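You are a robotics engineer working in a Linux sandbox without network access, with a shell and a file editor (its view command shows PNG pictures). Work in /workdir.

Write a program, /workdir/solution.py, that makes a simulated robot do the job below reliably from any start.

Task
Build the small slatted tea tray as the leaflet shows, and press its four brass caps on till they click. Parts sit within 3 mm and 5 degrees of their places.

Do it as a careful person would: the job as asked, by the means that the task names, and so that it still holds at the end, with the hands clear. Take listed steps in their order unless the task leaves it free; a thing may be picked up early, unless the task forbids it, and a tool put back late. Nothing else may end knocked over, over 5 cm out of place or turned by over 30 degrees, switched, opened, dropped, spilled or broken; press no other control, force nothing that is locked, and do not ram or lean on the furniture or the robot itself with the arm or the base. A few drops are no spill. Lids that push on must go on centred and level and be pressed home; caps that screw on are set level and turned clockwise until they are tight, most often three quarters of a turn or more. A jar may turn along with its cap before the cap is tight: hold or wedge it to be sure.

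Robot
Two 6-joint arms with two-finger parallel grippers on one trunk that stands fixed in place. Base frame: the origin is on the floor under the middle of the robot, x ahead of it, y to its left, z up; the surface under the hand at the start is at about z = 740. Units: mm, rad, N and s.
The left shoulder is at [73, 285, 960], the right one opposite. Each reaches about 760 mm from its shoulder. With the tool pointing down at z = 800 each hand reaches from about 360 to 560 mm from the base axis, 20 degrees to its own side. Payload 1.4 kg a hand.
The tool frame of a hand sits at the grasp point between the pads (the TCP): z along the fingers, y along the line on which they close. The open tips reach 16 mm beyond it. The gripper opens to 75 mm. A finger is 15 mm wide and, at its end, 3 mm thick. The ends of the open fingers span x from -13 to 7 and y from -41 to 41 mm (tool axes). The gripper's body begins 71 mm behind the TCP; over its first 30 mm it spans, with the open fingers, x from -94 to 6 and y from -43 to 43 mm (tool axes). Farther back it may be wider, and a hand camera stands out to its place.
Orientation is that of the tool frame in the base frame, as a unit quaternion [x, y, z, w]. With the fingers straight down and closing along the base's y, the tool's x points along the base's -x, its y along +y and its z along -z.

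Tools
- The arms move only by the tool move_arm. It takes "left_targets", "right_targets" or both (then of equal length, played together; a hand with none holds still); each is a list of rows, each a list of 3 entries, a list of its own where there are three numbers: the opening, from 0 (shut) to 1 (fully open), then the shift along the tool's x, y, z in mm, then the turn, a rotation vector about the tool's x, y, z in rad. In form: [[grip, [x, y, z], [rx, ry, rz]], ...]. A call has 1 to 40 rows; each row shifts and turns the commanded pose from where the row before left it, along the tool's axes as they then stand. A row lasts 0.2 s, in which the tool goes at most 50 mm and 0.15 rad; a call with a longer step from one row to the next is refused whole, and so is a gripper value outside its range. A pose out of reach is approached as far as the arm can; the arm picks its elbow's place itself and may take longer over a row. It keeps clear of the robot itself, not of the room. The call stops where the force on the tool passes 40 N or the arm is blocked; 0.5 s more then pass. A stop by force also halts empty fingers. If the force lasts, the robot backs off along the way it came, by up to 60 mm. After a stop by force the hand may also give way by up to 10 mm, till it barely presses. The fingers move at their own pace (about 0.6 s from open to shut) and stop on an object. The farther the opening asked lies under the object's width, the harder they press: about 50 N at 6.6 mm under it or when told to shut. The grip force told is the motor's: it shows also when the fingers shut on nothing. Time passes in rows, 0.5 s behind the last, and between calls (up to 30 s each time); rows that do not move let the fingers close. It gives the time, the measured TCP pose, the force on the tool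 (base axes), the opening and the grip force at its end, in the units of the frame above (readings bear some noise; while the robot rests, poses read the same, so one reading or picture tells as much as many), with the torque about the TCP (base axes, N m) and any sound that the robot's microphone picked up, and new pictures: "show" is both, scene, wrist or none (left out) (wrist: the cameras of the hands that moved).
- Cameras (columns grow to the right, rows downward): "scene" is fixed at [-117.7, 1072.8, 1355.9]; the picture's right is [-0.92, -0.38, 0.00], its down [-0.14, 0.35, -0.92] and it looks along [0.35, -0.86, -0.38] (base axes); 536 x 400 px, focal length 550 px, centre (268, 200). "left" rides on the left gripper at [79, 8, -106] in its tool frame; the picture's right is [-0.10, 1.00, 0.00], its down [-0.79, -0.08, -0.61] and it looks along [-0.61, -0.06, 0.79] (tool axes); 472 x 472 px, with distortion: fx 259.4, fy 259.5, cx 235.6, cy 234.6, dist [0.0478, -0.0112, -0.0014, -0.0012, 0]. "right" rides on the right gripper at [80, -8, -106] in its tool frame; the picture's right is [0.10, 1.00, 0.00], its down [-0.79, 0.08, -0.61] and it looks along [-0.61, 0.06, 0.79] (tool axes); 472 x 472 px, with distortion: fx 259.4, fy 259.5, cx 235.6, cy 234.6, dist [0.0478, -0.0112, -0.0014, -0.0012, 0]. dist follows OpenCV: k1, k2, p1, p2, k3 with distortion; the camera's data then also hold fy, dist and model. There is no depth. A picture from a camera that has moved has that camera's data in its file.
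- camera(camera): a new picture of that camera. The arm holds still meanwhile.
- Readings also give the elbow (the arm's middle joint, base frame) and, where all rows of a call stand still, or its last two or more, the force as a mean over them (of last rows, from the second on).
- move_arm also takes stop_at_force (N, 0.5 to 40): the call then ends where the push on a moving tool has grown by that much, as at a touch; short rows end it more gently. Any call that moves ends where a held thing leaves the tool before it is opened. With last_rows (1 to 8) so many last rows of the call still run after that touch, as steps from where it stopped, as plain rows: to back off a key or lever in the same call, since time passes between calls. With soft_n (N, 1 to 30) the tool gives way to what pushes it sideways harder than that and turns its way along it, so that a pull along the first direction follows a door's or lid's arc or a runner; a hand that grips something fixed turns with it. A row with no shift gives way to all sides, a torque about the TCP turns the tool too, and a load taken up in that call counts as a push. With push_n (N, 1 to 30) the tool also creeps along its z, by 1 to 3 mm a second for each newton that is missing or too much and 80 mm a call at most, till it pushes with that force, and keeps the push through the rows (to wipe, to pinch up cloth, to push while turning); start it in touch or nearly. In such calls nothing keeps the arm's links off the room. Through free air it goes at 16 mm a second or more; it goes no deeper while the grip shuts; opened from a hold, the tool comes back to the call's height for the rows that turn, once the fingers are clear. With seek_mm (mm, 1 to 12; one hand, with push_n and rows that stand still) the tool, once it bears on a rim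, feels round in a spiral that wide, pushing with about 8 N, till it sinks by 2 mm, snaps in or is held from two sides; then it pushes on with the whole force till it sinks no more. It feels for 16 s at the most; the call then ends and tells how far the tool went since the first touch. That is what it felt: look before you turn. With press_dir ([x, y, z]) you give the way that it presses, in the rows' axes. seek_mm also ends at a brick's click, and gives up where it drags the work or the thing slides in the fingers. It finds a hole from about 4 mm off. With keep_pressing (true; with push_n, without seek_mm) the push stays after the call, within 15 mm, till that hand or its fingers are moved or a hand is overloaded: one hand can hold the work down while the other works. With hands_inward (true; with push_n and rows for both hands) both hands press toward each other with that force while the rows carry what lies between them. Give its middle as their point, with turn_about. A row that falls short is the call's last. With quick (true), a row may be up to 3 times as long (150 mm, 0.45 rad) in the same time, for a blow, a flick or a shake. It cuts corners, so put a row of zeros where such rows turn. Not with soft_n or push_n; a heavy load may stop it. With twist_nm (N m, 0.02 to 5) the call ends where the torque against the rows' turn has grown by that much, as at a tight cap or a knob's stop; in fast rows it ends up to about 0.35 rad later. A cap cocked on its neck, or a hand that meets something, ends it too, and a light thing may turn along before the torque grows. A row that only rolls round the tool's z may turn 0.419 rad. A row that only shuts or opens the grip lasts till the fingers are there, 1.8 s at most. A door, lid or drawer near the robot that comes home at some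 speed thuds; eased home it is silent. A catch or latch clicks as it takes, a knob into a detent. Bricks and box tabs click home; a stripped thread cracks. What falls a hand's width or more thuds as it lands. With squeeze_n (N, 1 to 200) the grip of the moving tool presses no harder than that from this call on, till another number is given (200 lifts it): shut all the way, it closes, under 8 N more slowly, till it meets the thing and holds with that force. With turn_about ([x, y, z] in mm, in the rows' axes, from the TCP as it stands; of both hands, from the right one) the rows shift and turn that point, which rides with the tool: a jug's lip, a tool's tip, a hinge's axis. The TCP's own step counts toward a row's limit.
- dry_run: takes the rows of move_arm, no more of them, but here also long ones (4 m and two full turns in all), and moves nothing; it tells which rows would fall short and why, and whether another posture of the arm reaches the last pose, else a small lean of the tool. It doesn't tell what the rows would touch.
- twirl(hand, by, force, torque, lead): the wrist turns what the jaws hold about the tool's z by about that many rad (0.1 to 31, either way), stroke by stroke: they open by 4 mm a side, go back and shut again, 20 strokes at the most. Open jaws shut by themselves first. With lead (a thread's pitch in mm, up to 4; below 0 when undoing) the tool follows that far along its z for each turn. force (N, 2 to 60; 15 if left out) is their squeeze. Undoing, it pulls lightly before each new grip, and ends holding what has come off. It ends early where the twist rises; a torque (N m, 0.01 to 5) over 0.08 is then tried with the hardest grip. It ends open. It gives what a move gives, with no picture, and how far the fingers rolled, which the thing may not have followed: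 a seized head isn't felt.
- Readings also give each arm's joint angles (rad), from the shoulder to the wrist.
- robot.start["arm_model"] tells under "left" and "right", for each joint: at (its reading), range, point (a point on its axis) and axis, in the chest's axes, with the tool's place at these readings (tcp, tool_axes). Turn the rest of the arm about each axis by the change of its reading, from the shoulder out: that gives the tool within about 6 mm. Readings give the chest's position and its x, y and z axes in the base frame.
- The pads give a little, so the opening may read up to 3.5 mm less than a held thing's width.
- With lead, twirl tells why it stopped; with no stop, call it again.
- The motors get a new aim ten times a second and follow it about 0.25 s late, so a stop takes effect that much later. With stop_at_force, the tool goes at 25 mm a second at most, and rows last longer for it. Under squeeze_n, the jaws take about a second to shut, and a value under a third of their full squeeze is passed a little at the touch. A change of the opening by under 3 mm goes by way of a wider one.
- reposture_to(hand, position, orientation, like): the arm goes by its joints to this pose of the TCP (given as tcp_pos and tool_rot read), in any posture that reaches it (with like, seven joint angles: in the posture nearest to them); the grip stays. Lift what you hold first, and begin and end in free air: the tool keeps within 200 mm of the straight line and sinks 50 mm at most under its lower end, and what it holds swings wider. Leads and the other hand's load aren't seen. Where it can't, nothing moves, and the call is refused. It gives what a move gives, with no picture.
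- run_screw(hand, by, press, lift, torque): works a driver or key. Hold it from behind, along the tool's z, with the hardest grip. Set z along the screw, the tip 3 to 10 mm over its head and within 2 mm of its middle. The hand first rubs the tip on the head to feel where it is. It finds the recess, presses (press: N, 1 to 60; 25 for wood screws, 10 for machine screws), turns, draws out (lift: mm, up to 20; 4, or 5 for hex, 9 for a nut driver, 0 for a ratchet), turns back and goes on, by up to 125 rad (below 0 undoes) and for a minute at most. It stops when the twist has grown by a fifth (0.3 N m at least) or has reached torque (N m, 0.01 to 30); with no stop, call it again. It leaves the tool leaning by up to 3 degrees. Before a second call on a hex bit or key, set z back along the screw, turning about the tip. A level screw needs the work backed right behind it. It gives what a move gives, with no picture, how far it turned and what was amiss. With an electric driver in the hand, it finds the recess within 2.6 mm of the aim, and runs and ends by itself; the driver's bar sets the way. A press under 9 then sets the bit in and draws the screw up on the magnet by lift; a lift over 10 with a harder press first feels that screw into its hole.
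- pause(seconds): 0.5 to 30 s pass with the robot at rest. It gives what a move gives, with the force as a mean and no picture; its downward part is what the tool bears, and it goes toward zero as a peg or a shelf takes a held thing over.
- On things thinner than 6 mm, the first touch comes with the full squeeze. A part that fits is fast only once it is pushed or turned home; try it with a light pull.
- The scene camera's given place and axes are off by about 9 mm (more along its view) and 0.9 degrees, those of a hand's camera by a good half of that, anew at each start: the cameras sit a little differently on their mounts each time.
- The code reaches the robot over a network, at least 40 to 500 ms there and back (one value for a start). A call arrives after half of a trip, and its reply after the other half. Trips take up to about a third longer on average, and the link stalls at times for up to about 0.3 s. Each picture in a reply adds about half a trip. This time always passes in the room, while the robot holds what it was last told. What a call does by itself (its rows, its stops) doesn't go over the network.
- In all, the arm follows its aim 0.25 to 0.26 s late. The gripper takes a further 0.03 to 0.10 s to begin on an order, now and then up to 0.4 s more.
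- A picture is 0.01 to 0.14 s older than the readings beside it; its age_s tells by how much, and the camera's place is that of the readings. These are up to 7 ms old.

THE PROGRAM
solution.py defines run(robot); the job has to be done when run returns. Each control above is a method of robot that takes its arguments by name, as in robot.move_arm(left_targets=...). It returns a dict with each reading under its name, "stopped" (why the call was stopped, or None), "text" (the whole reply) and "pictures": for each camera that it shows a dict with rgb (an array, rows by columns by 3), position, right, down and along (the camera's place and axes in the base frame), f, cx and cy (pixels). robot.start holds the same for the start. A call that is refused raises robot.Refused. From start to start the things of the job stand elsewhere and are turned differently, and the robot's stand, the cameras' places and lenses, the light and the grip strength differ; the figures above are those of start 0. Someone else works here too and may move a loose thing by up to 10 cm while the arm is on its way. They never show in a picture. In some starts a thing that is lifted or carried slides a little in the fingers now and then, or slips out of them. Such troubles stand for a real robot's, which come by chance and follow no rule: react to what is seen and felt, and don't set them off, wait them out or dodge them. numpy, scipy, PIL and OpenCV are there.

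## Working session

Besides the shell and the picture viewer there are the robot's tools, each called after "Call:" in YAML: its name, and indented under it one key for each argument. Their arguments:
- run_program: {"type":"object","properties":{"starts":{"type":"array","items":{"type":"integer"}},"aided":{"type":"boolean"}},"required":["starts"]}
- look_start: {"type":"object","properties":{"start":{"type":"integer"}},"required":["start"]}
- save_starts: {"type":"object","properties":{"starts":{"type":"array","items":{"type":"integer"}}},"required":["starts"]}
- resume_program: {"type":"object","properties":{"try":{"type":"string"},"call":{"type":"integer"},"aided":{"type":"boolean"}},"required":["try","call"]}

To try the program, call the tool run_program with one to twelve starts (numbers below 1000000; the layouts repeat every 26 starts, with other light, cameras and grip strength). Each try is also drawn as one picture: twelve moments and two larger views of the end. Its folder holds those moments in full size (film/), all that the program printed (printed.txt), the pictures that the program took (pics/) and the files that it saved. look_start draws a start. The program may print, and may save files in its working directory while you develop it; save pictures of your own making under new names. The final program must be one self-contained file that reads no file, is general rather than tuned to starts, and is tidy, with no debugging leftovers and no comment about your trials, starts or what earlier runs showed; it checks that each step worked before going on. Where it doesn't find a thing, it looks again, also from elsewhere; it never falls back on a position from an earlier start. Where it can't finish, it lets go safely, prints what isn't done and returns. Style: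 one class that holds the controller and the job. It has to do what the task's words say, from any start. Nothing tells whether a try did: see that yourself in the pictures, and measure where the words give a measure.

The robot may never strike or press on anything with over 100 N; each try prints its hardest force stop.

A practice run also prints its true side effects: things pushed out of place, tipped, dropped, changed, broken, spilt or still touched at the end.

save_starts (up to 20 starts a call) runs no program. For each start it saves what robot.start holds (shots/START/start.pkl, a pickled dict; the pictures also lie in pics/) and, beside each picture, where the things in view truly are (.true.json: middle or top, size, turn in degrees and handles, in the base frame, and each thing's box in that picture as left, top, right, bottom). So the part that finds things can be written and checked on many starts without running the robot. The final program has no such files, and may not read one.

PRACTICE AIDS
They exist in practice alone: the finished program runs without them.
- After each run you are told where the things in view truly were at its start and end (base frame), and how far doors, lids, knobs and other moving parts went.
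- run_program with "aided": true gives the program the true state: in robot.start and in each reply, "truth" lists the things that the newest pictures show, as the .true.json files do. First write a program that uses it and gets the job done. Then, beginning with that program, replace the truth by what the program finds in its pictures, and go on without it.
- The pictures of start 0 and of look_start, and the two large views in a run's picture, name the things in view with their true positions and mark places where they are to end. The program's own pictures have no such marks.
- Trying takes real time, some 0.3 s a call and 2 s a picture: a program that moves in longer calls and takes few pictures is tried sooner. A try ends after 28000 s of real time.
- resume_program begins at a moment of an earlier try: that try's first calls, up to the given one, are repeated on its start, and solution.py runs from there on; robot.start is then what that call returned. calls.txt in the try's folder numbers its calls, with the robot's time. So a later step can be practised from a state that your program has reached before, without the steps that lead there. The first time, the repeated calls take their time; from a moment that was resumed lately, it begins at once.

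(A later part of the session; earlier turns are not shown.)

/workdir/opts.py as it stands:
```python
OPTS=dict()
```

```bash
cd /workdir && ls && cat mk.sh && wc -l src/*.py && cat dev.py
```

```text
allmock.sh
base.py
cal009.pkl
dev.py
devbase.py
ds.py
ev.pkl
exp2.py
exp3.py
exp4.py
exp5.py
fit0.py
kin.py
lay.py
m1.pkl
m1.py
m2.py
m3.py
m4.py
m5.py
m_a.txt
m_b.txt
mk.sh
mock.py
mont.py
o1.py
o2.py
o3.py
o4.py
o5.py
o6.py
off.py
opts.py
pics
plot.py
plotlay.py
runs
sg.pkl
shots
solution.py
src
src_ctx5
start0
t1.py
t10.py
t11.py
t12.py
t13.py
t14.py
t15.py
t16.py
t17.py
t18.py
t19.py
t2.py
t20.py
t21.py
t22.py
t23.py
t24.py
t25.py
t26.py
t27.py
t3.py
t4.py
t5.py
t6.py
t7.py
t8.py
t9.py
v
vd.py
vis0.py
world.py
#!/bin/bash
# mk.sh [opts.py] : dev build ; mk.sh final : final build
cd /workdir
if [ "$1" = final ]; then cat src/[a-e]_*.py > solution.py; else cat src/[a-e]_*.py dev.py ${1:-opts.py} > solution.py; fi
python3 -c "import ast;ast.parse(open('solution.py').read())" && wc -l solution.py
  154 src/a_geom.py
  172 src/b_shapes.py
  491 src/c_vision.py
  218 src/d_grips.py
  807 src/e_job.py
 1842 total


# ================================================================ DEV ONLY
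import pickle, time as _t, traceback
np.set_printoptions(precision=1, suppress=True, linewidth=200)
LOG = open('log.txt', 'w')
D = Record(job=None, n=0, calls=0, views=[], opts={})
def log(*a):
    t = D.job.reply['time_s'] if D.job and D.job.reply else 0
    print(f'[{D.calls} {t:.0f}s]', *a, file=LOG, flush=True)
def fmt(step): return f'{step[:3]} {np.degrees(step[3:])}'
def overlay(v, items):
    S = 2
    im = cv2.resize(np.clip(v.image[..., ::-1], 0, 255).astype(np.uint8), None, fx=S, fy=S, interpolation=cv2.INTER_CUBIC)
    for it in items:
        e = visible_edges(v, *it)
        for u, o in zip(e.pixels, e.outline):
            cv2.circle(im, tuple(((u + .5) * S * 16 - 8).astype(int)), 12, (0, 255, 0) if o else (255, 255, 0), -1, cv2.LINE_AA, 4)
    return im[:700]
_observe = TrayBuilder.observe
def observe(view, thing, doubt, others, needed):
    before = thing.place
    f = _observe(view, thing, doubt, others, needed)
    if hasattr(view, 'n') and view.n == D.n and D.job.heights is not None and not D.opts.get('quiet'):
        bl = [(inverse(view.camera @ f.place) @ o.place, SHAPES[o.kind].boxes) for o in others]
        view.items.append((SHAPES[thing.kind], f.place, bl))
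        cv2.imwrite(f'v{view.n:03d}.jpg', overlay(view, view.items), [1, 88])
        log(f'  v{view.n} {thing.kind} sup {f.support:.2f} col {f.colour:.2f} n {f.seen:.0f} moved', fmt(to_step(inverse(before) @ view.camera @ f.place)), 'sd', np.sqrt(np.diag(f.doubt))[:3], '' if f.good else 'BAD')
        D.fits.append(Record(n=view.n, kind=thing.kind, before=before, place=view.camera @ f.place, doubt=doubt, others=[(o.kind, o.place) for o in others], support=f.support))
    return f
TrayBuilder.observe = staticmethod(observe)
D.fits = []; D.odd = set()
_view = TrayBuilder.view
def view(self, hand):
    v = _view(self, hand); D.n += 1; v.n = D.n; v.items = []
    D.views.append(Record(n=v.n, png=cv2.imencode('.png', self.reply['pictures'][hand.name]['rgb'])[1], lens=v.lens, joints=v.joints, width=v.width, hand=hand.number, truth=self.reply.get('truth'), call=D.calls))
    return v
TrayBuilder.view = view
def truth_near(kind, place):
    best = None
    for t in (D.job.reply.get('truth') or []):
        if kind in t['name'] and 'board' not in t['name']:
            d = apply(place, Z * t['size'][2] / 2) - t['centre'] if kind != 'cap' or 1 else 0
            if best is None or np.linalg.norm(d) < np.linalg.norm(best[0]): best = d, t
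    return best
def wrap(name, before=None, after=None):
    f = getattr(TrayBuilder, name, None)
    if f is None: return
    def g(self, *a, **k):
        if before: before(self, *a, **k)
        r = f(self, *a, **k)
        if after: after(self, r, *a, **k)
        return r
    setattr(TrayBuilder, name, g)
def a_play(s, r, hand, path, look=False, **k):
    if D.opts.get('moves') and s.heights is not None:
        g = tool_pose(hand, hand.goal)
        snd = [l for l in s.reply['text'].splitlines() if 'sound' in l.lower() or 'heard' in l.lower()]
        log(f'    play {len(path)} z {g[2,3]-TABLE:.1f} off', hand.tool[:3, 3] - g[:3, 3], 'q', (hand.joints - hand.goal) * 1e3, 'F', np.round(s.reply[hand.name + '_contact_force']), 'w', hand.width, *snd)
wrap('play', after=a_play)
def a_stock(s, r, *a):
    log('stock', ' '.join(f'{p.kind}{np.round(p.place[:3,3]).astype(int).tolist()}:{p.score:.2f}' for p in s.parts))
    log('frame', s.frame.place[:3, 3], np.degrees(heading(s.frame.place)))
wrap('take_stock', after=a_stock)
def b_pick(s, plan):
    A = plan.tool[:3, :3]
    log(f'PICK {plan.part.kind} {plan.hand.name} cost {plan.cost:.1f} at', plan.part.place[:3, 3], 'tool', plan.tool[:3, 3], 'z', np.degrees(np.arcsin(A[:2, 2])), 'spot', None if plan.spot is None else plan.spot[:3, 3])
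wrap('pick', before=b_pick)
wrap('insert', before=lambda s, hand, seat: log('INSERT', seat.kind, seat.place[:3, 3]))
def note(self, *a):
    log('NOTE', *[fmt(to_step(x)) if getattr(x, 'shape', 0) == (4, 4) else np.round(x, 1) if isinstance(x, float) else x for x in a])
TrayBuilder.note = note
class Spy:
    def __init__(s, r): s.r = r; s.start = r.start; s.Refused = r.Refused
    def __getattr__(s, n):
        def f(**k):
            D.calls += 1
            r = getattr(s.r, n)(**k)
            odd = [l for l in r['text'].splitlines() if not l.startswith(('left_', 'right_', 'time_s', 'chest', 'stopped')) and 'picture' not in l and 'joints allow' not in l]
            odd = [l for l in odd if l not in D.odd or 'sound' in l or 'click' in l]; D.odd.update(odd)
            if odd and n == 'move_arm': log('TEXT', ' | '.join(odd)[:200])
            if r.get('stopped'): log('STOP', n, r['stopped'])
            if n != 'move_arm': log('call', n, r['text'][:150].replace('\n', ' | '))
            return r
        return f
def dump():
    j = D.job
    pickle.dump(dict(views=D.views, fits=D.fits, hands=j.hands), open('views.pkl', 'wb'))
def run(robot):
    D.opts = OPTS
    D.job = job = TrayBuilder(Spy(robot))
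    try:
        OPTS.get('main', TrayBuilder.build)(job)
    except Exception:
        log(traceback.format_exc()); print(traceback.format_exc()[-120:])
    dump()
    import resource; log('MEM', resource.getrusage(0).ru_maxrss // 1024, 'cpu', round(_t.process_time()))
    print('filled', ''.join(s.kind[0] if s.filled else '-' for s in job.seats), job.reply['time_s'], D.calls)
```

```bash
cd /workdir && cat src/e_job.py | sed -n 1,520p
```

```text
# ---------------------------------------------------------------- the job

FRICTION = np.array([5.5, 17.0, 8.0, 6.0, 9.0, 7.0]) / 1000
STIFFNESS = np.array([80.0, 80.0, 80.0, 10.0, 10.0, 10.0]) * 1000
RUN_UP = np.array([22.0, 0.0, 22.0, -20.0, -30.0, 28.0]) / 1000
PARKED = (40, 230, 0)
SURVEY = [PARKED, (0, 200, 0), (-45, 230, 0), (-42, 400, 10), (-3, 380, 8), (32, 400, 10), (20, 540, 25),
          (-8, 540, 25), (-35, 540, 25)]
MAP_LOW, MAP_HIGH = (60, -720), (900, 720)
REGRIP = 3.5  # the cost of putting a part down and taking it anew
SETBACKS = 30


class TrayBuilder:
    """Drives the two arms and builds the tray. A step that fails raises RuntimeError and is tried anew."""

    def __init__(self, robot):
        self.robot = robot
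        self.random = np.random.default_rng(0)
        self.hands = [self.make_hand(number, name) for number, name in enumerate(('left', 'right'))]
        self.seats = make_seats()
        self.parts, self.misses = [], []
        self.frame = self.ground = self.heights = self.lane = self.reply = None
        self.clicked, self.troubles = False, 0

    # ------------------------------------------------------------ moving

    def make_hand(self, number, name):
        start, side = self.robot.start, 1 - 2 * number
        hand = Record(number=number, name=name, side=side, root=np.add(start['chest position'], (60, 300 * side, 0)),
                      errors=np.zeros(UNKNOWNS), trim=np.array([0, -0.006, 0, 0, 0, 0]), drift=np.zeros(6),
                      grip=1.0, held=None, parked=False, landings=0)
        self.read(hand, start)
        hand.aim, hand.goal = hand.reading, hand.joints
        picture = start['pictures'][name]
        axes = np.array([picture['right'], picture['down'], picture['along']]).T
        hand.given_mount = inverse(hand.reading) @ pose(picture['position'], axes)
        return hand

    def read(self, hand, reply):
        self.reply = reply
        for line in reply['text'].splitlines():
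            if line.startswith('heard'):
                self.clicked = (self.clicked or 'snap' in line or 'click' in line) and 'pop' not in line
        hand.reading = pose(reply[hand.name + '_tcp_pos'], quaternion_matrix(reply[hand.name + '_tool_rot']))
        hand.joints, hand.width = solve(hand.root, hand.reading), reply[hand.name + '_gripper_width']
        hand.tool = tool_pose(hand, hand.joints)

    def play(self, hand, path, look=False):
        """Moves along rows of joint angles, leading each joint by its friction; gives a view at the end if asked."""
        rows = []
        for joints in path:
            hand.drift = np.clip(hand.drift + (joints - hand.goal) / 0.002, -1, 1)
            hand.goal = joints
            start = hand.aim
            led = np.clip(joints + hand.trim + FRICTION * hand.drift, JOINT_LOW, JOINT_HIGH)
            whole = to_step(inverse(start) @ forward(hand.root, led))
            count = int(max(np.linalg.norm(whole[:3]) / 49, np.linalg.norm(whole[3:]) / 0.147)) + 1
            for number in range(count):
                step = to_step(inverse(hand.aim) @ start @ from_step(whole * (number + 1) / count))
                step = np.r_[step[:3].round(1), step[3:].round(3)]  # the robot rounds too, and would drift off
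                hand.aim = hand.aim @ from_step(step)
                rows.append([hand.grip, step[:3].tolist(), step[3:].tolist()])
        while rows:
            batch, rows = rows[:40], rows[40:]
            show = 'wrist' if look and not rows else 'none'
            self.read(hand, self.robot.move_arm(**{hand.name + '_targets': batch}, show=show))
            if self.reply['stopped']:
                reason = self.reply['stopped']
                self.regain(hand)
                raise RuntimeError(f'the {hand.name} arm stopped: {reason}')
        return self.view(hand) if look else None

    def regain(self, hand):
        """After a stop the commanded pose is unknown: draw back a little, then command a pose outright."""
        up = hand.reading[2, :3] * 20
        self.read(hand, self.robot.move_arm(**{hand.name + '_targets': [[hand.grip, up.tolist(), [0, 0, 0]]] * 2}))
        self.robot.reposture_to(hand=hand.name, position=self.reply[hand.name + '_tcp_pos'],
                                orientation=self.reply[hand.name + '_tool_rot'], like=self.reply[hand.name + '_joint angles'])
        hand.aim, hand.goal = hand.reading, hand.joints

    def view(self, hand):
        picture = self.reply['pictures'][hand.name]
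        lens = Record(fx=picture['f'], fy=picture['fy'], cx=picture['cx'], cy=picture['cy'],
                      dist=np.array(picture['dist'], float))
        view = Record(hand=hand, lens=lens, image=balanced(picture['rgb']), layers={}, joints=hand.joints, width=hand.width)
        self.orient(view)
        return view

    @staticmethod
    def orient(view):
        """Brings a view up to date with what is known of its hand's errors."""
        view.camera = camera_pose(view.hand, view.joints)
        view.free = gripper_mask(view.lens, view.image.shape[:2], mount_pose(view.hand), view.width, 3)

    def set_opening(self, hand, opening):
        hand.grip = float(np.clip(opening / FULL_OPENING, 0, 1))
        self.play(hand, [hand.goal])

    @staticmethod
    def lifted(hand, joints, height):
        return reachable(joints_for(hand, raised(tool_pose(hand, joints), height)))

    def headroom(self, hand, joints):
        """How far the hand and its load are above everything on the table."""
        tool = tool_pose(hand, joints)
        if self.heights is None:
            return tool[2, 3] - TABLE - 105
        points = np.vstack(hand_points(hand.grip * FULL_OPENING))
        if hand.held:
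            points = np.vstack([points, apply(hand.hold, outline_of(hand.held.kind))])
        return clearance(self.heights, self.heights.broad, tool, points)

    def route(self, hand, end):
        """Corners of a way to some joint angles that passes over everything, if need be with the arm drawn in."""
        def drawn_in(joints):
            return reachable(joints + max(1.35 - joints[2], 0) * np.array([0, -0.62, 1, -0.38, 0, 0]))

        start, best = hand.goal, None
        for stops in ([start, end], [start, drawn_in(start), drawn_in(end), end]):
            way = np.vstack([np.linspace(a, b, int(np.abs(b - a).max() / 0.05) + 2) for a, b in zip(stops, stops[1:])])
            needs = np.array([max(28 - self.headroom(hand, joints), 0) for joints in way])
            needs = np.array([needs[max(index - 2, 0):index + 3].max() for index in range(len(needs))])
            if best is None or needs[1:-1].sum() + 300 < best[1][1:-1].sum():
                best = way, needs
        return [start] + [self.lifted(hand, joints, need) if need else joints for joints, need in zip(*best)] + [end]

    def travel(self, hand, joints, look=False):
        """Goes a long way, and ends with every joint coming from its usual side."""
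        for other in self.hands:
            if other is not hand and not other.parked and hand.parked:
                self.park(other)
        hand.parked, hand.landings = False, 0
        before = reachable(joints - RUN_UP - (0, 0.04, 0, -0.04, 0, 0))
        return self.play(hand, paced(self.route(hand, before)) + [(before + joints) / 2, joints, joints], look)

    def lookout(self, hand, bearing, distance, lean):
        bearing = np.radians(bearing) * hand.side
        position = np.r_[hand.root[:2] + distance * np.array([np.cos(bearing), np.sin(bearing)]), TABLE + 210]
        return reachable(solve(hand.root, pose(position, tool_attitude(bearing, np.radians(lean)))))

    def park(self, hand):
        hand.parked = False
        self.travel(hand, self.lookout(hand, *PARKED))
        hand.parked = True

    def column(self, hand, tool, start, end, stride=8.0):
        """Rows straight up or down between two heights above a pose."""
        heights = np.linspace(start, end, int(abs(end - start) / stride) + 2)[1:]
        return [reachable(joints_for(hand, raised(tool, height))) for height in heights]

    def land(self, hand, tool, tolerance=0.7, rise=20.0, look=False, tries=4):
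        """Comes down to a pose in free air, again and again till the readings agree with it; the joints are sticky."""
        top = reachable(joints_for(hand, raised(tool, rise)))
        for attempt in range(tries):
            before = reachable(top - RUN_UP)
            corners = [hand.goal, self.lifted(hand, hand.goal, max(tool[2, 3] + rise - hand.tool[2, 3], 0)), before]
            self.play(hand, paced(corners) + [top] + self.column(hand, tool, rise, 0))
            miss = to_step(inverse(hand.tool) @ tool_pose(hand, hand.goal))
            across = np.linalg.norm((hand.tool[:3, :3] @ miss[:3]) * (1, 1, 0.5)) + 40 * np.linalg.norm(miss[3:])
            if across < tolerance + 0.1 * attempt:
                break
            hand.landings += 1
            hand.trim = np.clip(hand.trim + max(0.8 / hand.landings, 0.3) * (hand.goal - hand.joints), -0.035, 0.035)
        return self.play(hand, [hand.goal], True) if look else None

    def rise(self, hand, height, look=False):
        return self.play(hand, self.column(hand, tool_pose(hand, hand.goal), 0, height, 12.0), look)

    # ------------------------------------------------------------ getting to know the robot and the table

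    def calibrate(self):
        """Finds the frame, and learns the errors of both arms and cameras from views of the fingers and of it."""
        for hand in sorted(self.hands, key=lambda hand: abs(hand.tool[1, 3])):
            self.park(hand)
        sightings, views = [], []
        for hand in self.hands:
            views += self.survey(hand)
            sightings += self.sight_fingers(hand)
        middle, spread = np.r_[np.zeros(2 * UNKNOWNS), TABLE], np.r_[HAND_SPREAD, HAND_SPREAD, 1.5]
        values, _ = self.adopt(sightings, middle, middle, spread)
        for view in views:
            self.orient(view)
        start = self.spot_frame(views, ['red'], 1)[0]
        middle, values, spread = np.r_[middle, start], np.r_[values, start], np.r_[spread, 25, 25, 0.1]
        values, doubt = self.adopt(sightings, values, middle, spread)
        for hand in self.hands[::-1]:
            for joints in self.viewpoints(hand, np.r_[values[-3:-1], TABLE + 33], 190, 8):
                view = self.travel(hand, joints, look=True)
                sighting = Record(hand=hand, stay=0, joints=view.joints)
                index = unknowns_of(sighting)
                guess = expected_place(sighting, values[index])
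                _, matrix = slopes(lambda own: to_step(inverse(guess) @ expected_place(sighting, own)), values[index])
                found = fit(view, SHAPES['frame'], guess,
                            matrix @ doubt[np.ix_(index, index)] @ matrix.T + 2 * carried(MODEL_DOUBT, inverse(guess)))
                if found.support > 0.75:
                    sighting.place = found.place
                    sighting.knowledge = weigh(found.knowledge, carried(MODEL_DOUBT, inverse(found.place)))
                    sightings.append(sighting)
                    values, doubt = self.adopt(sightings, values, middle, spread)
                views.append(view)
            if sum(sighting.hand is hand and sighting.misfit < 60 for sighting in sightings) < 6:
                raise RuntimeError(f'the {hand.name} camera has not seen the frame well enough')
        self.frame = make_thing('frame', flat_pose(*values[-3:-1], values[-4], values[-1]))
        for view in views:
            self.orient(view)
        return views

    def adopt(self, sightings, values, middle, spread):
        values, doubt = adjust(sightings, values, middle, spread)
        for hand in self.hands:
            hand.errors = values[hand.number * UNKNOWNS:][:UNKNOWNS]
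            hand.tool = tool_pose(hand, hand.joints)
        return values, doubt

    def survey(self, hand):
        hand.grip = 0.0
        return [self.travel(hand, self.lookout(hand, *station), look=True) for station in SURVEY]

    def sight_fingers(self, hand):
        sightings = []
        self.travel(hand, self.lookout(hand, -3, 400, 8))
        for opening in (34.0, FULL_OPENING):
            self.set_opening(hand, opening)
            view = self.play(hand, [hand.goal], look=True)
            view.free[3:int(0.68 * len(view.free)), 3:-3] = True
            found = fit(view, finger_shape(view.width), inverse(hand.given_mount),
                        carried(np.diag(HAND_SPREAD[6:12] ** 2), hand.given_mount))
            sightings.append(Record(hand=hand, stay=None, place=found.place,
                                    knowledge=weigh(found.knowledge, doubt_of(0.4, 0.3))))
        hand.grip = 0.0
        return sightings

    @staticmethod
    def spot_frame(views, colours, count):
        ground = table_map(views, TABLE + 30, (160, -400), (800, 400))
        layer = np.max([ground.layers[colour] for colour in colours], 0)
        patches = find_patches(ground, layer, *SIZES['frame'][:2], 30, count)
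        if not patches:
            raise RuntimeError('the frame is not in sight')
        return patches

    def look_round(self):
        """Surveys the table anew, and finds the frame again."""
        views = [view for hand in sorted(self.hands, key=lambda hand: hand.parked) for view in self.survey(hand)]
        last, found = heading(self.frame.place), []
        colours = ['red', 'tan', 'black'] if self.seats[0].filled else ['red']
        for x, y, yaw in [(*self.frame.place[:2, 3], last)] + self.spot_frame(views, colours, 3):
            frame = make_thing('frame', flat_pose(x, y, TABLE, last + (yaw - last + ROUND) % np.pi - ROUND))
            frame.shape, frame.moves = self.frame.shape, self.frame.moves
            self.examine(views, frame, [])
            found.append(frame)
        frame = max(found, key=lambda frame: frame.score)
        if frame.score < 0.7:
            raise RuntimeError('the frame is not in sight')
        self.frame = frame
        return views

    def viewpoints(self, hand, centre, distance, count):
        """Postures, as unlike as may be, from which the hand's camera looks at a point from about some distance."""
        bearing, choice = np.arctan2(*(centre - hand.root)[1::-1]), []
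        for number in range(12000):
            attitude = tool_attitude(*self.random.uniform((bearing - 1.7, -0.3, -0.45), (bearing + 1.7, 0.55, 0.45)))
            ray = attitude @ (-0.28, 0, 0.96)
            eye = centre - ray * distance * self.random.uniform(1, 1.5 + number / 3000)
            tool = pose(eye - attitude @ hand.given_mount[:3, 3], attitude)
            joints = joints_for(hand, tool)
            if joint_room(joints) > 0.1 and self.headroom(hand, joints) > 22:
                choice.append(np.r_[joints, ray])
            if len(choice) == 150:
                break
        if not choice:
            return []
        choice = np.array(choice)
        chosen = [choice[np.argmax(choice[:, 5])]]
        while len(chosen) < count:
            apart = np.linalg.norm((choice[:, None] - chosen) * (2, 1, 1, 1, 1, 0.6, 2, 2, 2), axis=2).min(1)
            chosen.append(choice[np.argmax(apart)])
        return sorted(np.array(chosen)[:, :6], key=lambda joints: joints[5])

    def close_views(self, centre, distance, count):
        """Looks at a point from several sides with the hand that is best placed for it."""
        hand = min(self.hands, key=lambda hand: np.linalg.norm(centre - hand.root) + 80 * hand.parked)
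        hand.grip = 0.0
        for joints in self.viewpoints(hand, centre, distance, count):
            yield self.travel(hand, joints, look=True)

    def take_stock(self, views):
        """Finds the loose parts that are still needed, and maps the table."""
        ground = table_map(views, TABLE + 10, MAP_LOW, MAP_HIGH)
        self.parts = []
        ground.table = table_top(ground)
        free = ground.table & ~covered(ground, self.frame.place, *SIZES['frame'][:2])
        self.gather(ground, views, ['pan'], free)
        lay_of_land(ground, self.things())
        self.gather(ground, views, ['slat', 'rail', 'bearer', 'cap'], free & ~ground.other)
        ground.blocked = blocked_cells(ground, self.things())
        self.ground = ground
        self.update_heights()

    def gather(self, ground, views, kinds, region):
        """Adds the best sightings of some kinds to the parts; of two that lie in the same place the better stays."""
        wanted = {kind: len(self.open_seats(kind)) for kind in kinds}
        found = [make_thing(kind, flat_pose(x, y, TABLE + 4, yaw)) for kind in kinds if wanted[kind]
                 for x, y, yaw in find_patches(ground, ground.layers[SHAPES[kind].colour] * region, *SIZES[kind][:2],
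                                               14 if kind == 'pan' else 10, wanted[kind] + (1 if kind == 'pan' else 4))]
        for part in found:
            self.examine(views, part, [self.frame])
            if part.kind in ('slat', 'rail'):
                part.score += 0.15 * (ends_shown(ground, part) - 0.5)
            part.score -= 0.1 * sum(miss.kind == part.kind and overlap(part, miss) for miss in self.misses)
        for part in sorted(found, key=lambda part: -part.score):
            if part.score > 0.45 and wanted[part.kind] and not any(overlap(part, other) for other in self.things()):
                wanted[part.kind] -= 1
                self.parts.append(part)

    def examine(self, views, thing, others):
        """Fits a thing in the two views that show its place best, and scores it."""
        for view in best_views(views, thing.kind, thing.place)[:2]:
            doubt = thing.doubt + 3 * carried(MODEL_DOUBT, inverse(thing.place) @ view.camera)
            thing.score += self.observe(view, thing, doubt, others, 0.55).merit / 2

    def identify(self, part):
        """Tells from close by which way up a part lies."""
        kind, others = plain_kind(part.kind), self.things(part)
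        middle = apply(part.place, Z * SIZES[part.kind][2] / 2)
        views = list(self.close_views(middle, 85 + SIZES[kind][0] / 2, 4))
        options = []
        for lie, yaw in LIES[kind]:
            option = make_thing(lie, flat_pose(*middle - Z * SIZES[lie][2] / 2, heading(part.place) + yaw))
            for view in views:
                found = self.observe(view, option, option.doubt + doubt_of(1.5, 0.4), others, 0.6)
                option.score += evidence(view, lie, found.place)
            options.append(option)
        best = max(options, key=lambda option: option.score)
        part.kind, part.shape, part.place, part.sure = best.kind, best.shape, best.place, True
        self.update_heights()

    @staticmethod
    def observe(view, thing, doubt, others, needed, widenings=(1, 2)):
        """Fits a thing in a view, where other things may hide it; it is put where it is seen if the fit is good."""
        guess = inverse(view.camera) @ thing.place
        blockers = [(inverse(thing.place) @ other.place, other.shape.boxes) for other in others]
        found = fit(view, thing.shape, guess, doubt, blockers, widenings)
        view.layers = {}
        found.good = found.merit > needed
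        if found.good:
            thing.place, thing.doubt = view.camera @ found.place, found.doubt
        return found

    def observe_loose(self, view, thing, doubt):
        if not self.observe(view, thing, doubt, self.things(thing), 0.62).good:
            self.misses.append(thing)
            raise RuntimeError(f'the {thing.kind} is not where it was')

    def observe_frame(self, view, doubt, *others):
        found = self.observe(view, self.frame, doubt, others, 0.72, (1, 3, 12))
        if not found.good and found.seen > 15:
            raise RuntimeError('the frame is not where it was')

    def observe_held(self, view, doubt):
        """Measures how the part sits in the fingers; the doubt is in the tool's axes."""
        hand = view.hand
        hand.held.place = hand.tool @ hand.hold
        found = self.observe(view, hand.held, carried(doubt, inverse(hand.hold)), [], 0.6, (1, 4, 16))
        hand.hold = inverse(hand.tool) @ hand.held.place
        return found.good

    def things(self, *left_out):
        return [thing for thing in [self.frame] + self.parts
                if not any(thing is other for other in left_out + tuple(hand.held for hand in self.hands))]

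    def open_seats(self, kind):
        return [seat for seat in self.seats if seat.kind == plain_kind(kind) and not seat.filled]

    def update_heights(self):
        self.heights = relief(self.ground, self.things())

    # ------------------------------------------------------------ planning

    @staticmethod
    def pose_costs(hand, tools, openings, heights, seat=False):
        """What it costs the hand to be at some poses and to come down to them; openings go with the first axis."""
        joints = joints_for(hand, tools)
        room = np.minimum(joint_room(joints), joint_room(joints_for(hand, raised(tools, 30))))
        costs = np.where(room > 0.07, 2 * ramp(room, 0.3, 0.07) ** 2, np.inf)
        costs += (4 if seat else 1) * ramp(joints[..., 2], 1.05, 0.45) ** 2
        for opening in np.unique(openings):
            chosen = np.isfinite(costs) & (openings == opening).reshape(-1, *[1] * (costs.ndim - 1))
            ends, rest = hand_points(opening)
            gap = clearance(heights, heights.broad, tools[chosen], rest)
            costs[chosen] += np.where(gap > 0, 2 * ramp(gap, 10, 0) ** 2, np.inf)
            if not seat:
                costs[chosen] += 8 * ramp(clearance(heights, heights.fine, tools[chosen], ends), -3, -12)
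        return costs

    def seat_pose_costs(self, hand, frame, tools, openings, heights):
        """At a seat the camera should also be over the frame, so as to see much of it."""
        aside = np.linalg.norm((tools[..., :3, 3] + 50 * tools[..., :3, 0] - frame[:3, 3])[..., :2], axis=-1)
        return self.pose_costs(hand, tools, openings, heights, True) + 3 * ramp(aside, 115, 170)

    def take_costs(self, hand, thing, heights):
        """For each grip on a thing: its least cost, and the tool's pose in the thing's axes then."""
        grips = GRIPS[thing.kind]
        costs = self.pose_costs(hand, levelled(thing.place) @ grips.tools, grips.widths + 14, heights)
        costs += (grips.sides[:, None] / 0.2) ** 2 + self.random.uniform(0, min(self.troubles, 3), costs.shape)
        costs, tools = costs.reshape(len(costs), -1), grips.tools.reshape(len(costs), -1, 4, 4)
        return costs.min(1), tools[np.arange(len(tools)), costs.argmin(1)]

    def spot_costs(self, hand, kind, spots):
        """For each grip and spot, what it costs to put a part down there, or to take it up."""
        grips = GRIPS[kind]
        tools = spots[None, :, None] @ grips.tools[:, None, 0, ::len(grips.turns) // 8 or 1]
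        return self.pose_costs(hand, tools, grips.widths + 14, self.heights).min(2)

    def give_costs(self, hand, kind, seat, frame, heights):
        """For each grip, what it costs to set a part into its seat, or to turn one that lies the wrong way."""
        grips = GRIPS[kind]
        if kind in TURNED:
            return grips.turning
        tools = frame @ seat.place @ grips.tools[:, 0]
        return grips.prices + self.seat_pose_costs(hand, frame, tools, grips.widths + 4, heights).min(1)

    def spots(self, kind):
        """Free places to put a part down, and the cost of going on with it from each."""
        taken = self.ground.blocked | (self.lane.cells if self.lane else False)
        for thing in self.things():
            taken = taken | covered(self.ground, thing.place, *np.add(SIZES[thing.kind][:2], SIZES[thing.kind][2] - 10))
        spots = level_spots(self.ground, taken, kind, np.random.default_rng(self.troubles))
        seat, frame = self.open_seats(kind)[0], self.lane.goal if self.lane else self.frame.place
        costs = [self.spot_costs(hand, kind, spots) + np.minimum(self.give_costs(hand, kind, seat, frame, self.heights), 40)[:, None]
                 for hand in self.hands]
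        return spots, np.minimum(np.min(costs, (0, 1)), 60)

    def plan(self, parts, seat=None):
        """The best way to take one of some parts: for its seat if one is given, or else to put it in a better place."""
        direct, staged = [], []
        for part in parts:
            heights = relief(self.ground, self.things(part))
            for hand in self.hands:
                take, tools = self.take_costs(hand, part, heights)
                staged.append(Record(part=part, hand=hand, tools=tools, costs=take + 2 * part.moves, direct=False))
                if seat:
                    give = self.give_costs(hand, part.kind, seat, self.frame.place, heights)
                    direct.append(Record(part=part, hand=hand, tools=tools, costs=take + give, direct=True))
        if all(plan.costs.min() > REGRIP for plan in direct):
            for kind in {part.kind for part in parts}:
                spots, onward = self.spots(kind)
                for hand in self.hands:
                    put = (self.spot_costs(hand, kind, spots) + onward).min(1, initial=np.inf)
                    direct += [Record(**{**vars(plan), 'costs': plan.costs + put + GRIPS[kind].prices / 2 + REGRIP})
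                               for plan in staged if plan.hand is hand and plan.part.kind == kind]
        plan = min(direct, key=lambda plan: plan.costs.min())
        if plan.costs.min() == np.inf:
            raise RuntimeError(f'no hand can take a {parts[0].kind} to its seat')
        plan.tool, plan.width = plan.tools[plan.costs.argmin()], GRIPS[plan.part.kind].widths[plan.costs.argmin()]
        return plan

    def site_cost(self, frame, in_way=()):
        """How awkward the open seats, and the parts that are not in its way, would be with the frame at some place."""
        heights = relief(self.ground, [Record(shape=self.frame.shape, place=frame)])
        total = 0.0
        for part in self.parts:
            if not any(part is other for other in in_way):
                total += min(self.take_costs(self.hands[int(part.place[1, 3] < 0)], part, heights)[0].min(), 40)
        for seat in self.seats:
            if not seat.filled:
                lying = [part.place[1, 3] for part in self.parts if plain_kind(part.kind) == seat.kind]
                costs = [self.give_costs(hand, seat.kind, seat, frame, heights).min() * (2 if seat.kind == 'bearer' else 1)
                         + REGRIP * (hand.side * np.mean(lying or 0) < 0) for hand in self.hands]
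                total += min(*costs, 40)
        return total

    def plan_drag(self):
        """The best way to drag the frame to a better place, with the parts that are in its way; None if it may stay."""
        here, grips, ground = levelled(self.frame.place), GRIPS['frame'], self.ground
        heights, (length, width, _) = relief(ground, []), SIZES['frame']
        best, least = None, self.site_cost(here) - 8 - 8 * self.frame.moves
        for way, gap in sliding_ways(ground, here, np.random.default_rng(self.troubles)):
            goal = way[-1]
            cost = np.hypot(*(goal - here)[:2, 3]) / 60 + 3 * abs(heading(inverse(here) @ goal)) + 4 * ramp(gap, 10, 0)
            lane = np.any([covered(ground, place, length + 30, width + 30) for place in way[1:]], 0)
            in_way = [part for part in self.parts if (lane & covered(ground, part.place, *SIZES[part.kind][:2])).any()]
            cost += REGRIP * len(in_way)
            cost += self.site_cost(goal, in_way) if cost < least else 0
            for hand in self.hands if cost < least else ():
                tools = grips.tools[:, 0, 0]
                costs = (self.pose_costs(hand, way[::3] @ tools[:, None], grips.widths + 14, heights).max(1) + grips.prices
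                         + self.pose_costs(hand, here @ tools, grips.widths + 14, self.heights)) / 2
                if cost + costs.min() < least:
                    least, index = cost + costs.min(), costs.argmin()
                    best = Record(part=self.frame, hand=hand, tool=tools[index], width=grips.widths[index], goal=goal,
                                  cells=lane, in_way=in_way)
        return best

    # ------------------------------------------------------------ taking and putting down

    def grasp(self, plan):
        """Looks at a thing twice on the way down to it, and closes the fingers on it."""
        hand, part = plan.hand, plan.part
        hand.grip = opening_for(plan.width) / FULL_OPENING
        view = self.travel(hand, reachable(joints_for(hand, raised(levelled(part.place) @ plan.tool, 65))), look=True)
        self.observe_loose(view, part, loose_doubt(part.kind))
        view = self.land(hand, raised(grasping_pose(part.place, plan.tool), 22), 2.0, look=True)
        self.observe_loose(view, part, part.doubt + doubt_of(1.0, 0.4))
        tool = grasping_pose(part.place, plan.tool)
        self.land(hand, raised(tool, 20), 1.2, rise=12)
        self.play(hand, self.column(hand, tool, 20, 0))
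        self.set_opening(hand, 0)
        hold = inverse(hand.tool) @ part.place
        slack = abs(plan.tool[2, 1]) * SIZES[part.kind][2]
        if not -4.5 < hand.width - plan.width < 2.5 + slack:
            width = hand.width
            self.set_opening(hand, max(width + 6, opening_for(plan.width)))
            raise RuntimeError(f'the fingers closed to {width} mm on the {part.kind}')
        hand.held, hand.held_width = part, hand.width
        hand.hold = hold if part is self.frame or hand.width > plan.width + 1.5 else squared(hold, part.kind)
        self.update_heights()
```

```bash
cd /workdir && cat src/e_job.py | sed -n 520,810p
```

```text
        self.update_heights()

    def pick(self, plan):
        """Takes a part up; tells whether it sits in the fingers as it should."""
        hand = plan.hand
        self.grasp(plan)
        view = self.rise(hand, 50, look=True)
        seen = self.observe_held(view, doubt_of((2, 0.4, 2), (0.6 + 10 * abs(plan.tool[2, 1]), 3, 0.5)))
        return seen and self.holds_well(hand)

    @staticmethod
    def holds_well(hand):
        if hand.width < hand.held_width / 2:
            raise RuntimeError(f'the {hand.held.kind} has left the fingers')
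        tips = apply(inverse(hand.hold), hand_points(hand.width)[0])[:, 2].min()
        return -0.5 < tips < SIZES[hand.held.kind][2] - 3 and abs(hand.hold[1, 2]) < 0.1

    def let_go(self, hand, room=12):
        self.set_opening(hand, hand.width + room)
        hand.held = None
        self.update_heights()

    def put_down(self, hand):
        """Lays the held part on the best free spot. A narrow one may be let go a little aslant; it rights itself."""
        part = hand.held
        spots, onward = self.spots(part.kind)
        narrow = np.ptp(apply(hand.hold, corners_of(part.kind))[:, 0]) < 32
        slants = np.array([0, 0.2, -0.2, 0.35, -0.35] if narrow else [0])
        middle = apply(hand.hold, Z * SIZES[part.kind][2] / 2)
        turns = GRIPS[part.kind].turns
        tools = spots[:, None, None] @ turns[:, None] @ [inverse(turned_about(middle, Y * slant) @ hand.hold) for slant in slants]
        costs = self.pose_costs(hand, tools[None], np.array([hand.width + 12]), self.heights)[0] + (slants / 0.15) ** 2
        costs += (onward + np.linalg.norm(spots[:, :3, 3] - hand.tool[:3, 3], axis=1) / 300)[:, None, None]
        if not np.isfinite(costs).any():
            raise RuntimeError(f'there is no spot for the {part.kind}')
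        spot, turn, slant = np.unravel_index(costs.argmin(), costs.shape)
        place, tool = spots[spot] @ turns[turn], tools[spot, turn, slant]
        view = self.travel(hand, reachable(joints_for(hand, raised(tool, 40))), look=True)
        self.observe_held(view, doubt_of((2, 0.3, 2), (0.5, 2, 0.3)))
        self.holds_well(hand)
        tool = place @ inverse(turned_about(middle, Y * slants[slant]) @ hand.hold)
        self.land(hand, raised(tool, 12), 2.5, tries=2)
        self.play(hand, self.column(hand, tool, 12, -1.5, 4.0))
        part.place, part.moves = place, part.moves + 1
        self.let_go(hand)
        self.observe_loose(self.rise(hand, 50, look=True), part, loose_doubt(part.kind))

    def drag(self, plan):
        hand = plan.hand
        self.frame.moves += 1
        self.grasp(plan)
        way = between(levelled(self.frame.place), plan.goal, 30)
        grip = inverse(way[0]) @ raised(tool_pose(hand, hand.goal), -1)
        self.play(hand, [reachable(joints_for(hand, place @ grip)) for place in way])
        hand.drift[:] = 0
        self.play(hand, [hand.joints])
        self.frame.place = levelled(hand.tool @ hand.hold)
        self.frame.place[2, 3] = way[0][2, 3]
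        self.let_go(hand)
        self.observe_frame(self.rise(hand, 70, look=True), doubt_of((5, 5, 2), (0.4, 0.4, 2.5)))
        self.update_heights()

    def empty_hands(self):
        """After a setback: lays down what is still held, where it is if nothing better can be done, and draws clear."""
        for hand in self.hands:
            if hand.held and hand.width < hand.held_width / 2:
                hand.held = None
            if hand.held and hand.held is not self.frame:
                try:
                    self.rise(hand, 40)
                    self.put_down(hand)
                except RuntimeError as trouble:
                    print('While putting down:', trouble)
            if hand.held:
                gap = clearance(self.heights, self.heights.fine, hand.tool @ hand.hold, outline_of(hand.held.kind))
                self.play(hand, self.column(hand, hand.tool, 0, -max(gap, 0), 5.0))
                self.let_go(hand)
            if not hand.parked:
                self.rise(hand, 60)

    # ------------------------------------------------------------ building

    @staticmethod
    def loaded(hand, tool, loads):
        """The joint angles to ask for so that the soft arm, held at a pose, exerts forces at points of the tool."""
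        joints = joints_for(hand, tool)
        torques = sum(slopes(lambda angles: apply(tool_pose(hand, angles), point), joints)[1].T @ force
                      for point, force in loads)
        return joints + torques / STIFFNESS

    def mouth_for(self, hand, seat):
        """Where in the frame the held part goes into its seat, turned the way that suits the arm; None if none does."""
        places = seat.place @ GRIPS[seat.kind].turns
        costs = self.seat_pose_costs(hand, self.frame.place, (self.frame.place @ places @ inverse(hand.hold))[None],
                                     np.array([hand.width + 4]), self.heights)[0]
        return raised(places[costs.argmin()], seat.entry) if costs.min() < np.inf else None

    def insert(self, hand, seat, mouth):
        """Sets the held part into its seat; tells whether that was done, or whether it has slid and must be taken anew."""
        part = hand.held
        self.frame.place = levelled(self.frame.place)

        def over(height):
            return raised(self.frame.place @ mouth @ inverse(hand.hold), height)

        above = over(45)
        if part.kind == 'pan':
            above[:3, 3] += self.frame.place[:3, 1] * 65 * np.sign(self.frame.place[:3, 1] @ (hand.root - above[:3, 3]))
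        view = self.travel(hand, reachable(joints_for(hand, above)), look=True)
        if not (self.observe_held(view, doubt_of((2, 0.3, 2), (0.3, 2, 0.3))) & self.holds_well(hand)):
            return False
        self.observe_frame(view, doubt_of((3, 3, 2), (0.4, 0.4, 1.0)), part)
        self.play(hand, paced([hand.goal, reachable(joints_for(hand, over(35)))]))
        for attempt, aim in enumerate(AIMS):
            view = self.land(hand, over(16 if part.kind == 'cap' else 8), 1.5, look=True, tries=1)
            if not (self.observe_held(view, doubt_of((1, 0.3, 1), (0.3, 1.5, 0.3))) & self.holds_well(hand)):
                return False
            self.observe_frame(view, self.frame.doubt + (doubt_of((2.5, 2.5, 1), (0.3, 0.3, 1.2)) if attempt
                                                         else doubt_of(1.0, 0.3)), part)
            self.clicked = False
            shift, depth = self.enter(hand, self.frame.place @ mouth, aim, attempt)
            tool = self.frame.place @ mouth @ pose((*shift, -seat.entry)) @ inverse(hand.hold)
            if part.kind == 'cap':
                home = self.press(hand, tool, attempt)
            elif depth > ENTERED[part.kind]:
                self.play(hand, self.column(hand, tool, seat.entry - depth, -1, 3.0))
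                depth = self.sunk(hand, self.frame.place @ mouth)[1]
                home = depth > seat.entry - 5
            else:
                home = False
            if home:
                self.release(hand, seat)
                return True
            self.play(hand, self.column(hand, tool, seat.entry - depth, seat.entry + 12, 12.0))
        raise RuntimeError(f'the {part.kind} does not go in')

    def enter(self, hand, mouth, aim, attempt):
        """One try at feeling the held part into the mouth of its seat."""
        kind = hand.held.kind
        stages = np.array(ENTRIES[kind], float)
        if not stages[:, 3:5].any():
            stages[:, :2] += aim
        half = np.array(SIZES[kind]) * (0.5, 0.5, 0)

        def row(stage, a, b):
            toe, heel = half * (a, b, 1), half * (-a, b, 1)
            tilt = rotation(Y * np.radians(stage[4]) * a) @ rotation(-X * np.radians(stage[3]) * b)
            place = mouth @ pose(toe + stage[:3] * (a, b, 1) - tilt @ toe, tilt)
            return self.loaded(hand, place @ inverse(hand.hold),
                               [(apply(hand.hold, toe), mouth[:3, :3] @ (stage[5:8] * (a, b, 1))),
                                (apply(hand.hold, heel), mouth[:3, :3] @ (0, stage[8] * b, stage[9]))])

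        rooms = [min(joint_room(np.array([row(stage, *signs) for stage in stages])).min(), 0.1) for signs in SIGNS]
        choice = [signs for signs, room in zip(SIGNS, rooms) if room > max(rooms) - 0.03]
        signs = choice[attempt % len(choice)] if stages[:, 3:5].any() else SIGNS[0]
        start = tool_pose(hand, row(stages[0] * (np.arange(10) < 5), *signs))
        drop = 3 - stages[0, 2]
        self.land(hand, raised(start, drop), 1.0, tries=3)
        self.play(hand, self.column(hand, start, drop, 0, 4.0)
                  + [row(stage, *signs) for pair in zip(stages, stages[1:]) for stage in np.linspace(*pair, 4)[1:]])
        return self.sunk(hand, mouth)

    @staticmethod
    def sunk(hand, mouth):
        """How far the held part is off the middle of a seat's mouth, and how deep its highest bottom corner is in it."""
        reached = inverse(mouth) @ hand.tool @ hand.hold
        return reached[:2, 3], -apply(reached, corners_of(hand.held.kind)[:4])[:, 2].max()

    def press(self, hand, tool, attempt):
        """Presses a cap harder and harder, but only till it clicks; much more would pop it off."""
        def rows(start, end):
            return [self.loaded(hand, raised(tool, 2), [(apply(hand.hold, Z * 4), -Z * force)])
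                    for force in np.linspace(start, end, 6)[1:]]

        last = 2
        for force in (9, 14, 19)[:2 + (attempt > 1)]:
            self.play(hand, rows(last, force))
            last = force
            if self.clicked:
                break
        self.play(hand, rows(last, 1.5))
        return self.clicked

    def release(self, hand, seat):
        """Lets go of a part in its seat, and sees that it has stayed there."""
        part = hand.held
        part.place = self.frame.place @ seat.place
        self.let_go(hand, SIZES['slat'][1] + 4 - hand.width if part.kind == 'slat' else 10)
        view = self.rise(hand, 50, look=True)
        self.observe_frame(view, self.frame.doubt + doubt_of((2, 2, 1.5), (0.4, 0.4, 1)), part)
        if not self.shows(view, seat) and self.unconfirmed([seat]):
            raise RuntimeError(f'the {part.kind} is not seen in its seat')
        self.parts = [other for other in self.parts if other is not part]
        self.mark(seat, True)

    def mark(self, seat, filled):
        seat.filled, self.troubles = filled, 0
        self.frame.shape = tray_shape(self.seats)
        self.update_heights()

    def shows(self, view, seat):
        """Whether a view, in which the frame has been found, shows a part lying in this seat."""
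        part = make_thing(seat.kind, self.frame.place @ seat.place)
        rest = Record(place=self.frame.place, shape=tray_shape([other for other in self.seats if other is not seat]))
        found = self.observe(view, part, doubt_of((0.6, 0.6, 0.8), (0.7, 0.4, 0.4)), [rest], 0.75, (1,))
        strayed = apply(inverse(self.frame.place @ seat.place) @ part.place, corners_of(seat.kind)) - corners_of(seat.kind)
        return found.good and np.linalg.norm(strayed, axis=1).max() < 3.5

    def unconfirmed(self, seats):
        """Looks at the frame from several sides; gives those of some seats in which no part is seen."""
        middle = apply(self.frame.place, np.mean([seat.place[:3, 3] for seat in seats], 0) / 2 + Z * 20)
        for view in self.close_views(middle, 170, 5):
            self.frame.place = levelled(self.frame.place)
            if self.observe(view, self.frame, doubt_of((4, 4, 2), (0.4, 0.4, 1.5)), [], 0.7).good:
                seats = [seat for seat in seats if not self.shows(view, seat)]
            if not seats:
                break
        return seats

    def fetch(self, parts, seat=None):
        """Brings one of some parts a step on: into the seat, the right way up, or to a better place."""
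        plan = self.plan(parts, seat)
        hand, part = plan.hand, plan.part
        if plain_kind(part.kind) == 'cap' and not part.sure:
            return self.identify(part)
        if self.pick(plan) and plan.direct:
            if part.kind in TURNED:
                part.kind, quarter_turn = TURNED[part.kind]
                part.shape, part.sure, hand.hold = SHAPES[part.kind], False, hand.hold @ quarter_turn
            elif (mouth := self.mouth_for(hand, seat)) is not None and self.insert(hand, seat, mouth):
                return
        self.put_down(hand)
        if part.moves > 4:
            raise RuntimeError(f'the {part.kind} has been put down too often')

    def bring_frame_near(self):
        while len(self.open_seats('slat')) == 6 and (lane := self.plan_drag()):
            self.lane = lane
            if lane.in_way:
                self.fetch(lane.in_way)
            else:
                self.drag(lane)
        self.lane = None

    def fill_seats(self):
        for seat in self.seats:
            while not seat.filled:
                parts = [part for part in self.parts if plain_kind(part.kind) == seat.kind]
                if not parts:
                    raise RuntimeError(f'no {seat.kind} is in sight')
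                self.fetch(parts, seat)

    def inspect(self):
        for seat in self.unconfirmed([seat for seat in self.seats if seat.kind == 'cap']):
            self.mark(seat, False)
        if self.open_seats('cap'):
            raise RuntimeError('a cap has come off')

    def build(self):
        for _ in range(SETBACKS):
            try:
                self.empty_hands()
                self.take_stock(self.look_round() if self.frame else self.calibrate())
                self.bring_frame_near()
                self.fill_seats()
                self.inspect()
                break
            except (RuntimeError, self.robot.Refused) as trouble:
                print('Setback:', trouble)
                self.lane, self.troubles = None, self.troubles + 1
                if self.troubles > 7:
                    break
        self.finish()

    def finish(self):
        try:
            self.empty_hands()
            for hand in self.hands:
                if not hand.parked:
                    self.park(hand)
        except (RuntimeError, self.robot.Refused) as trouble:
            print('While drawing back:', trouble)
        missing = [seat.kind for seat in self.seats if not seat.filled]
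        print('Not done. Still to be set in: ' + ', '.join(missing) if missing else 'The tray is built.')


def run(robot):
    TrayBuilder(robot).build()
```

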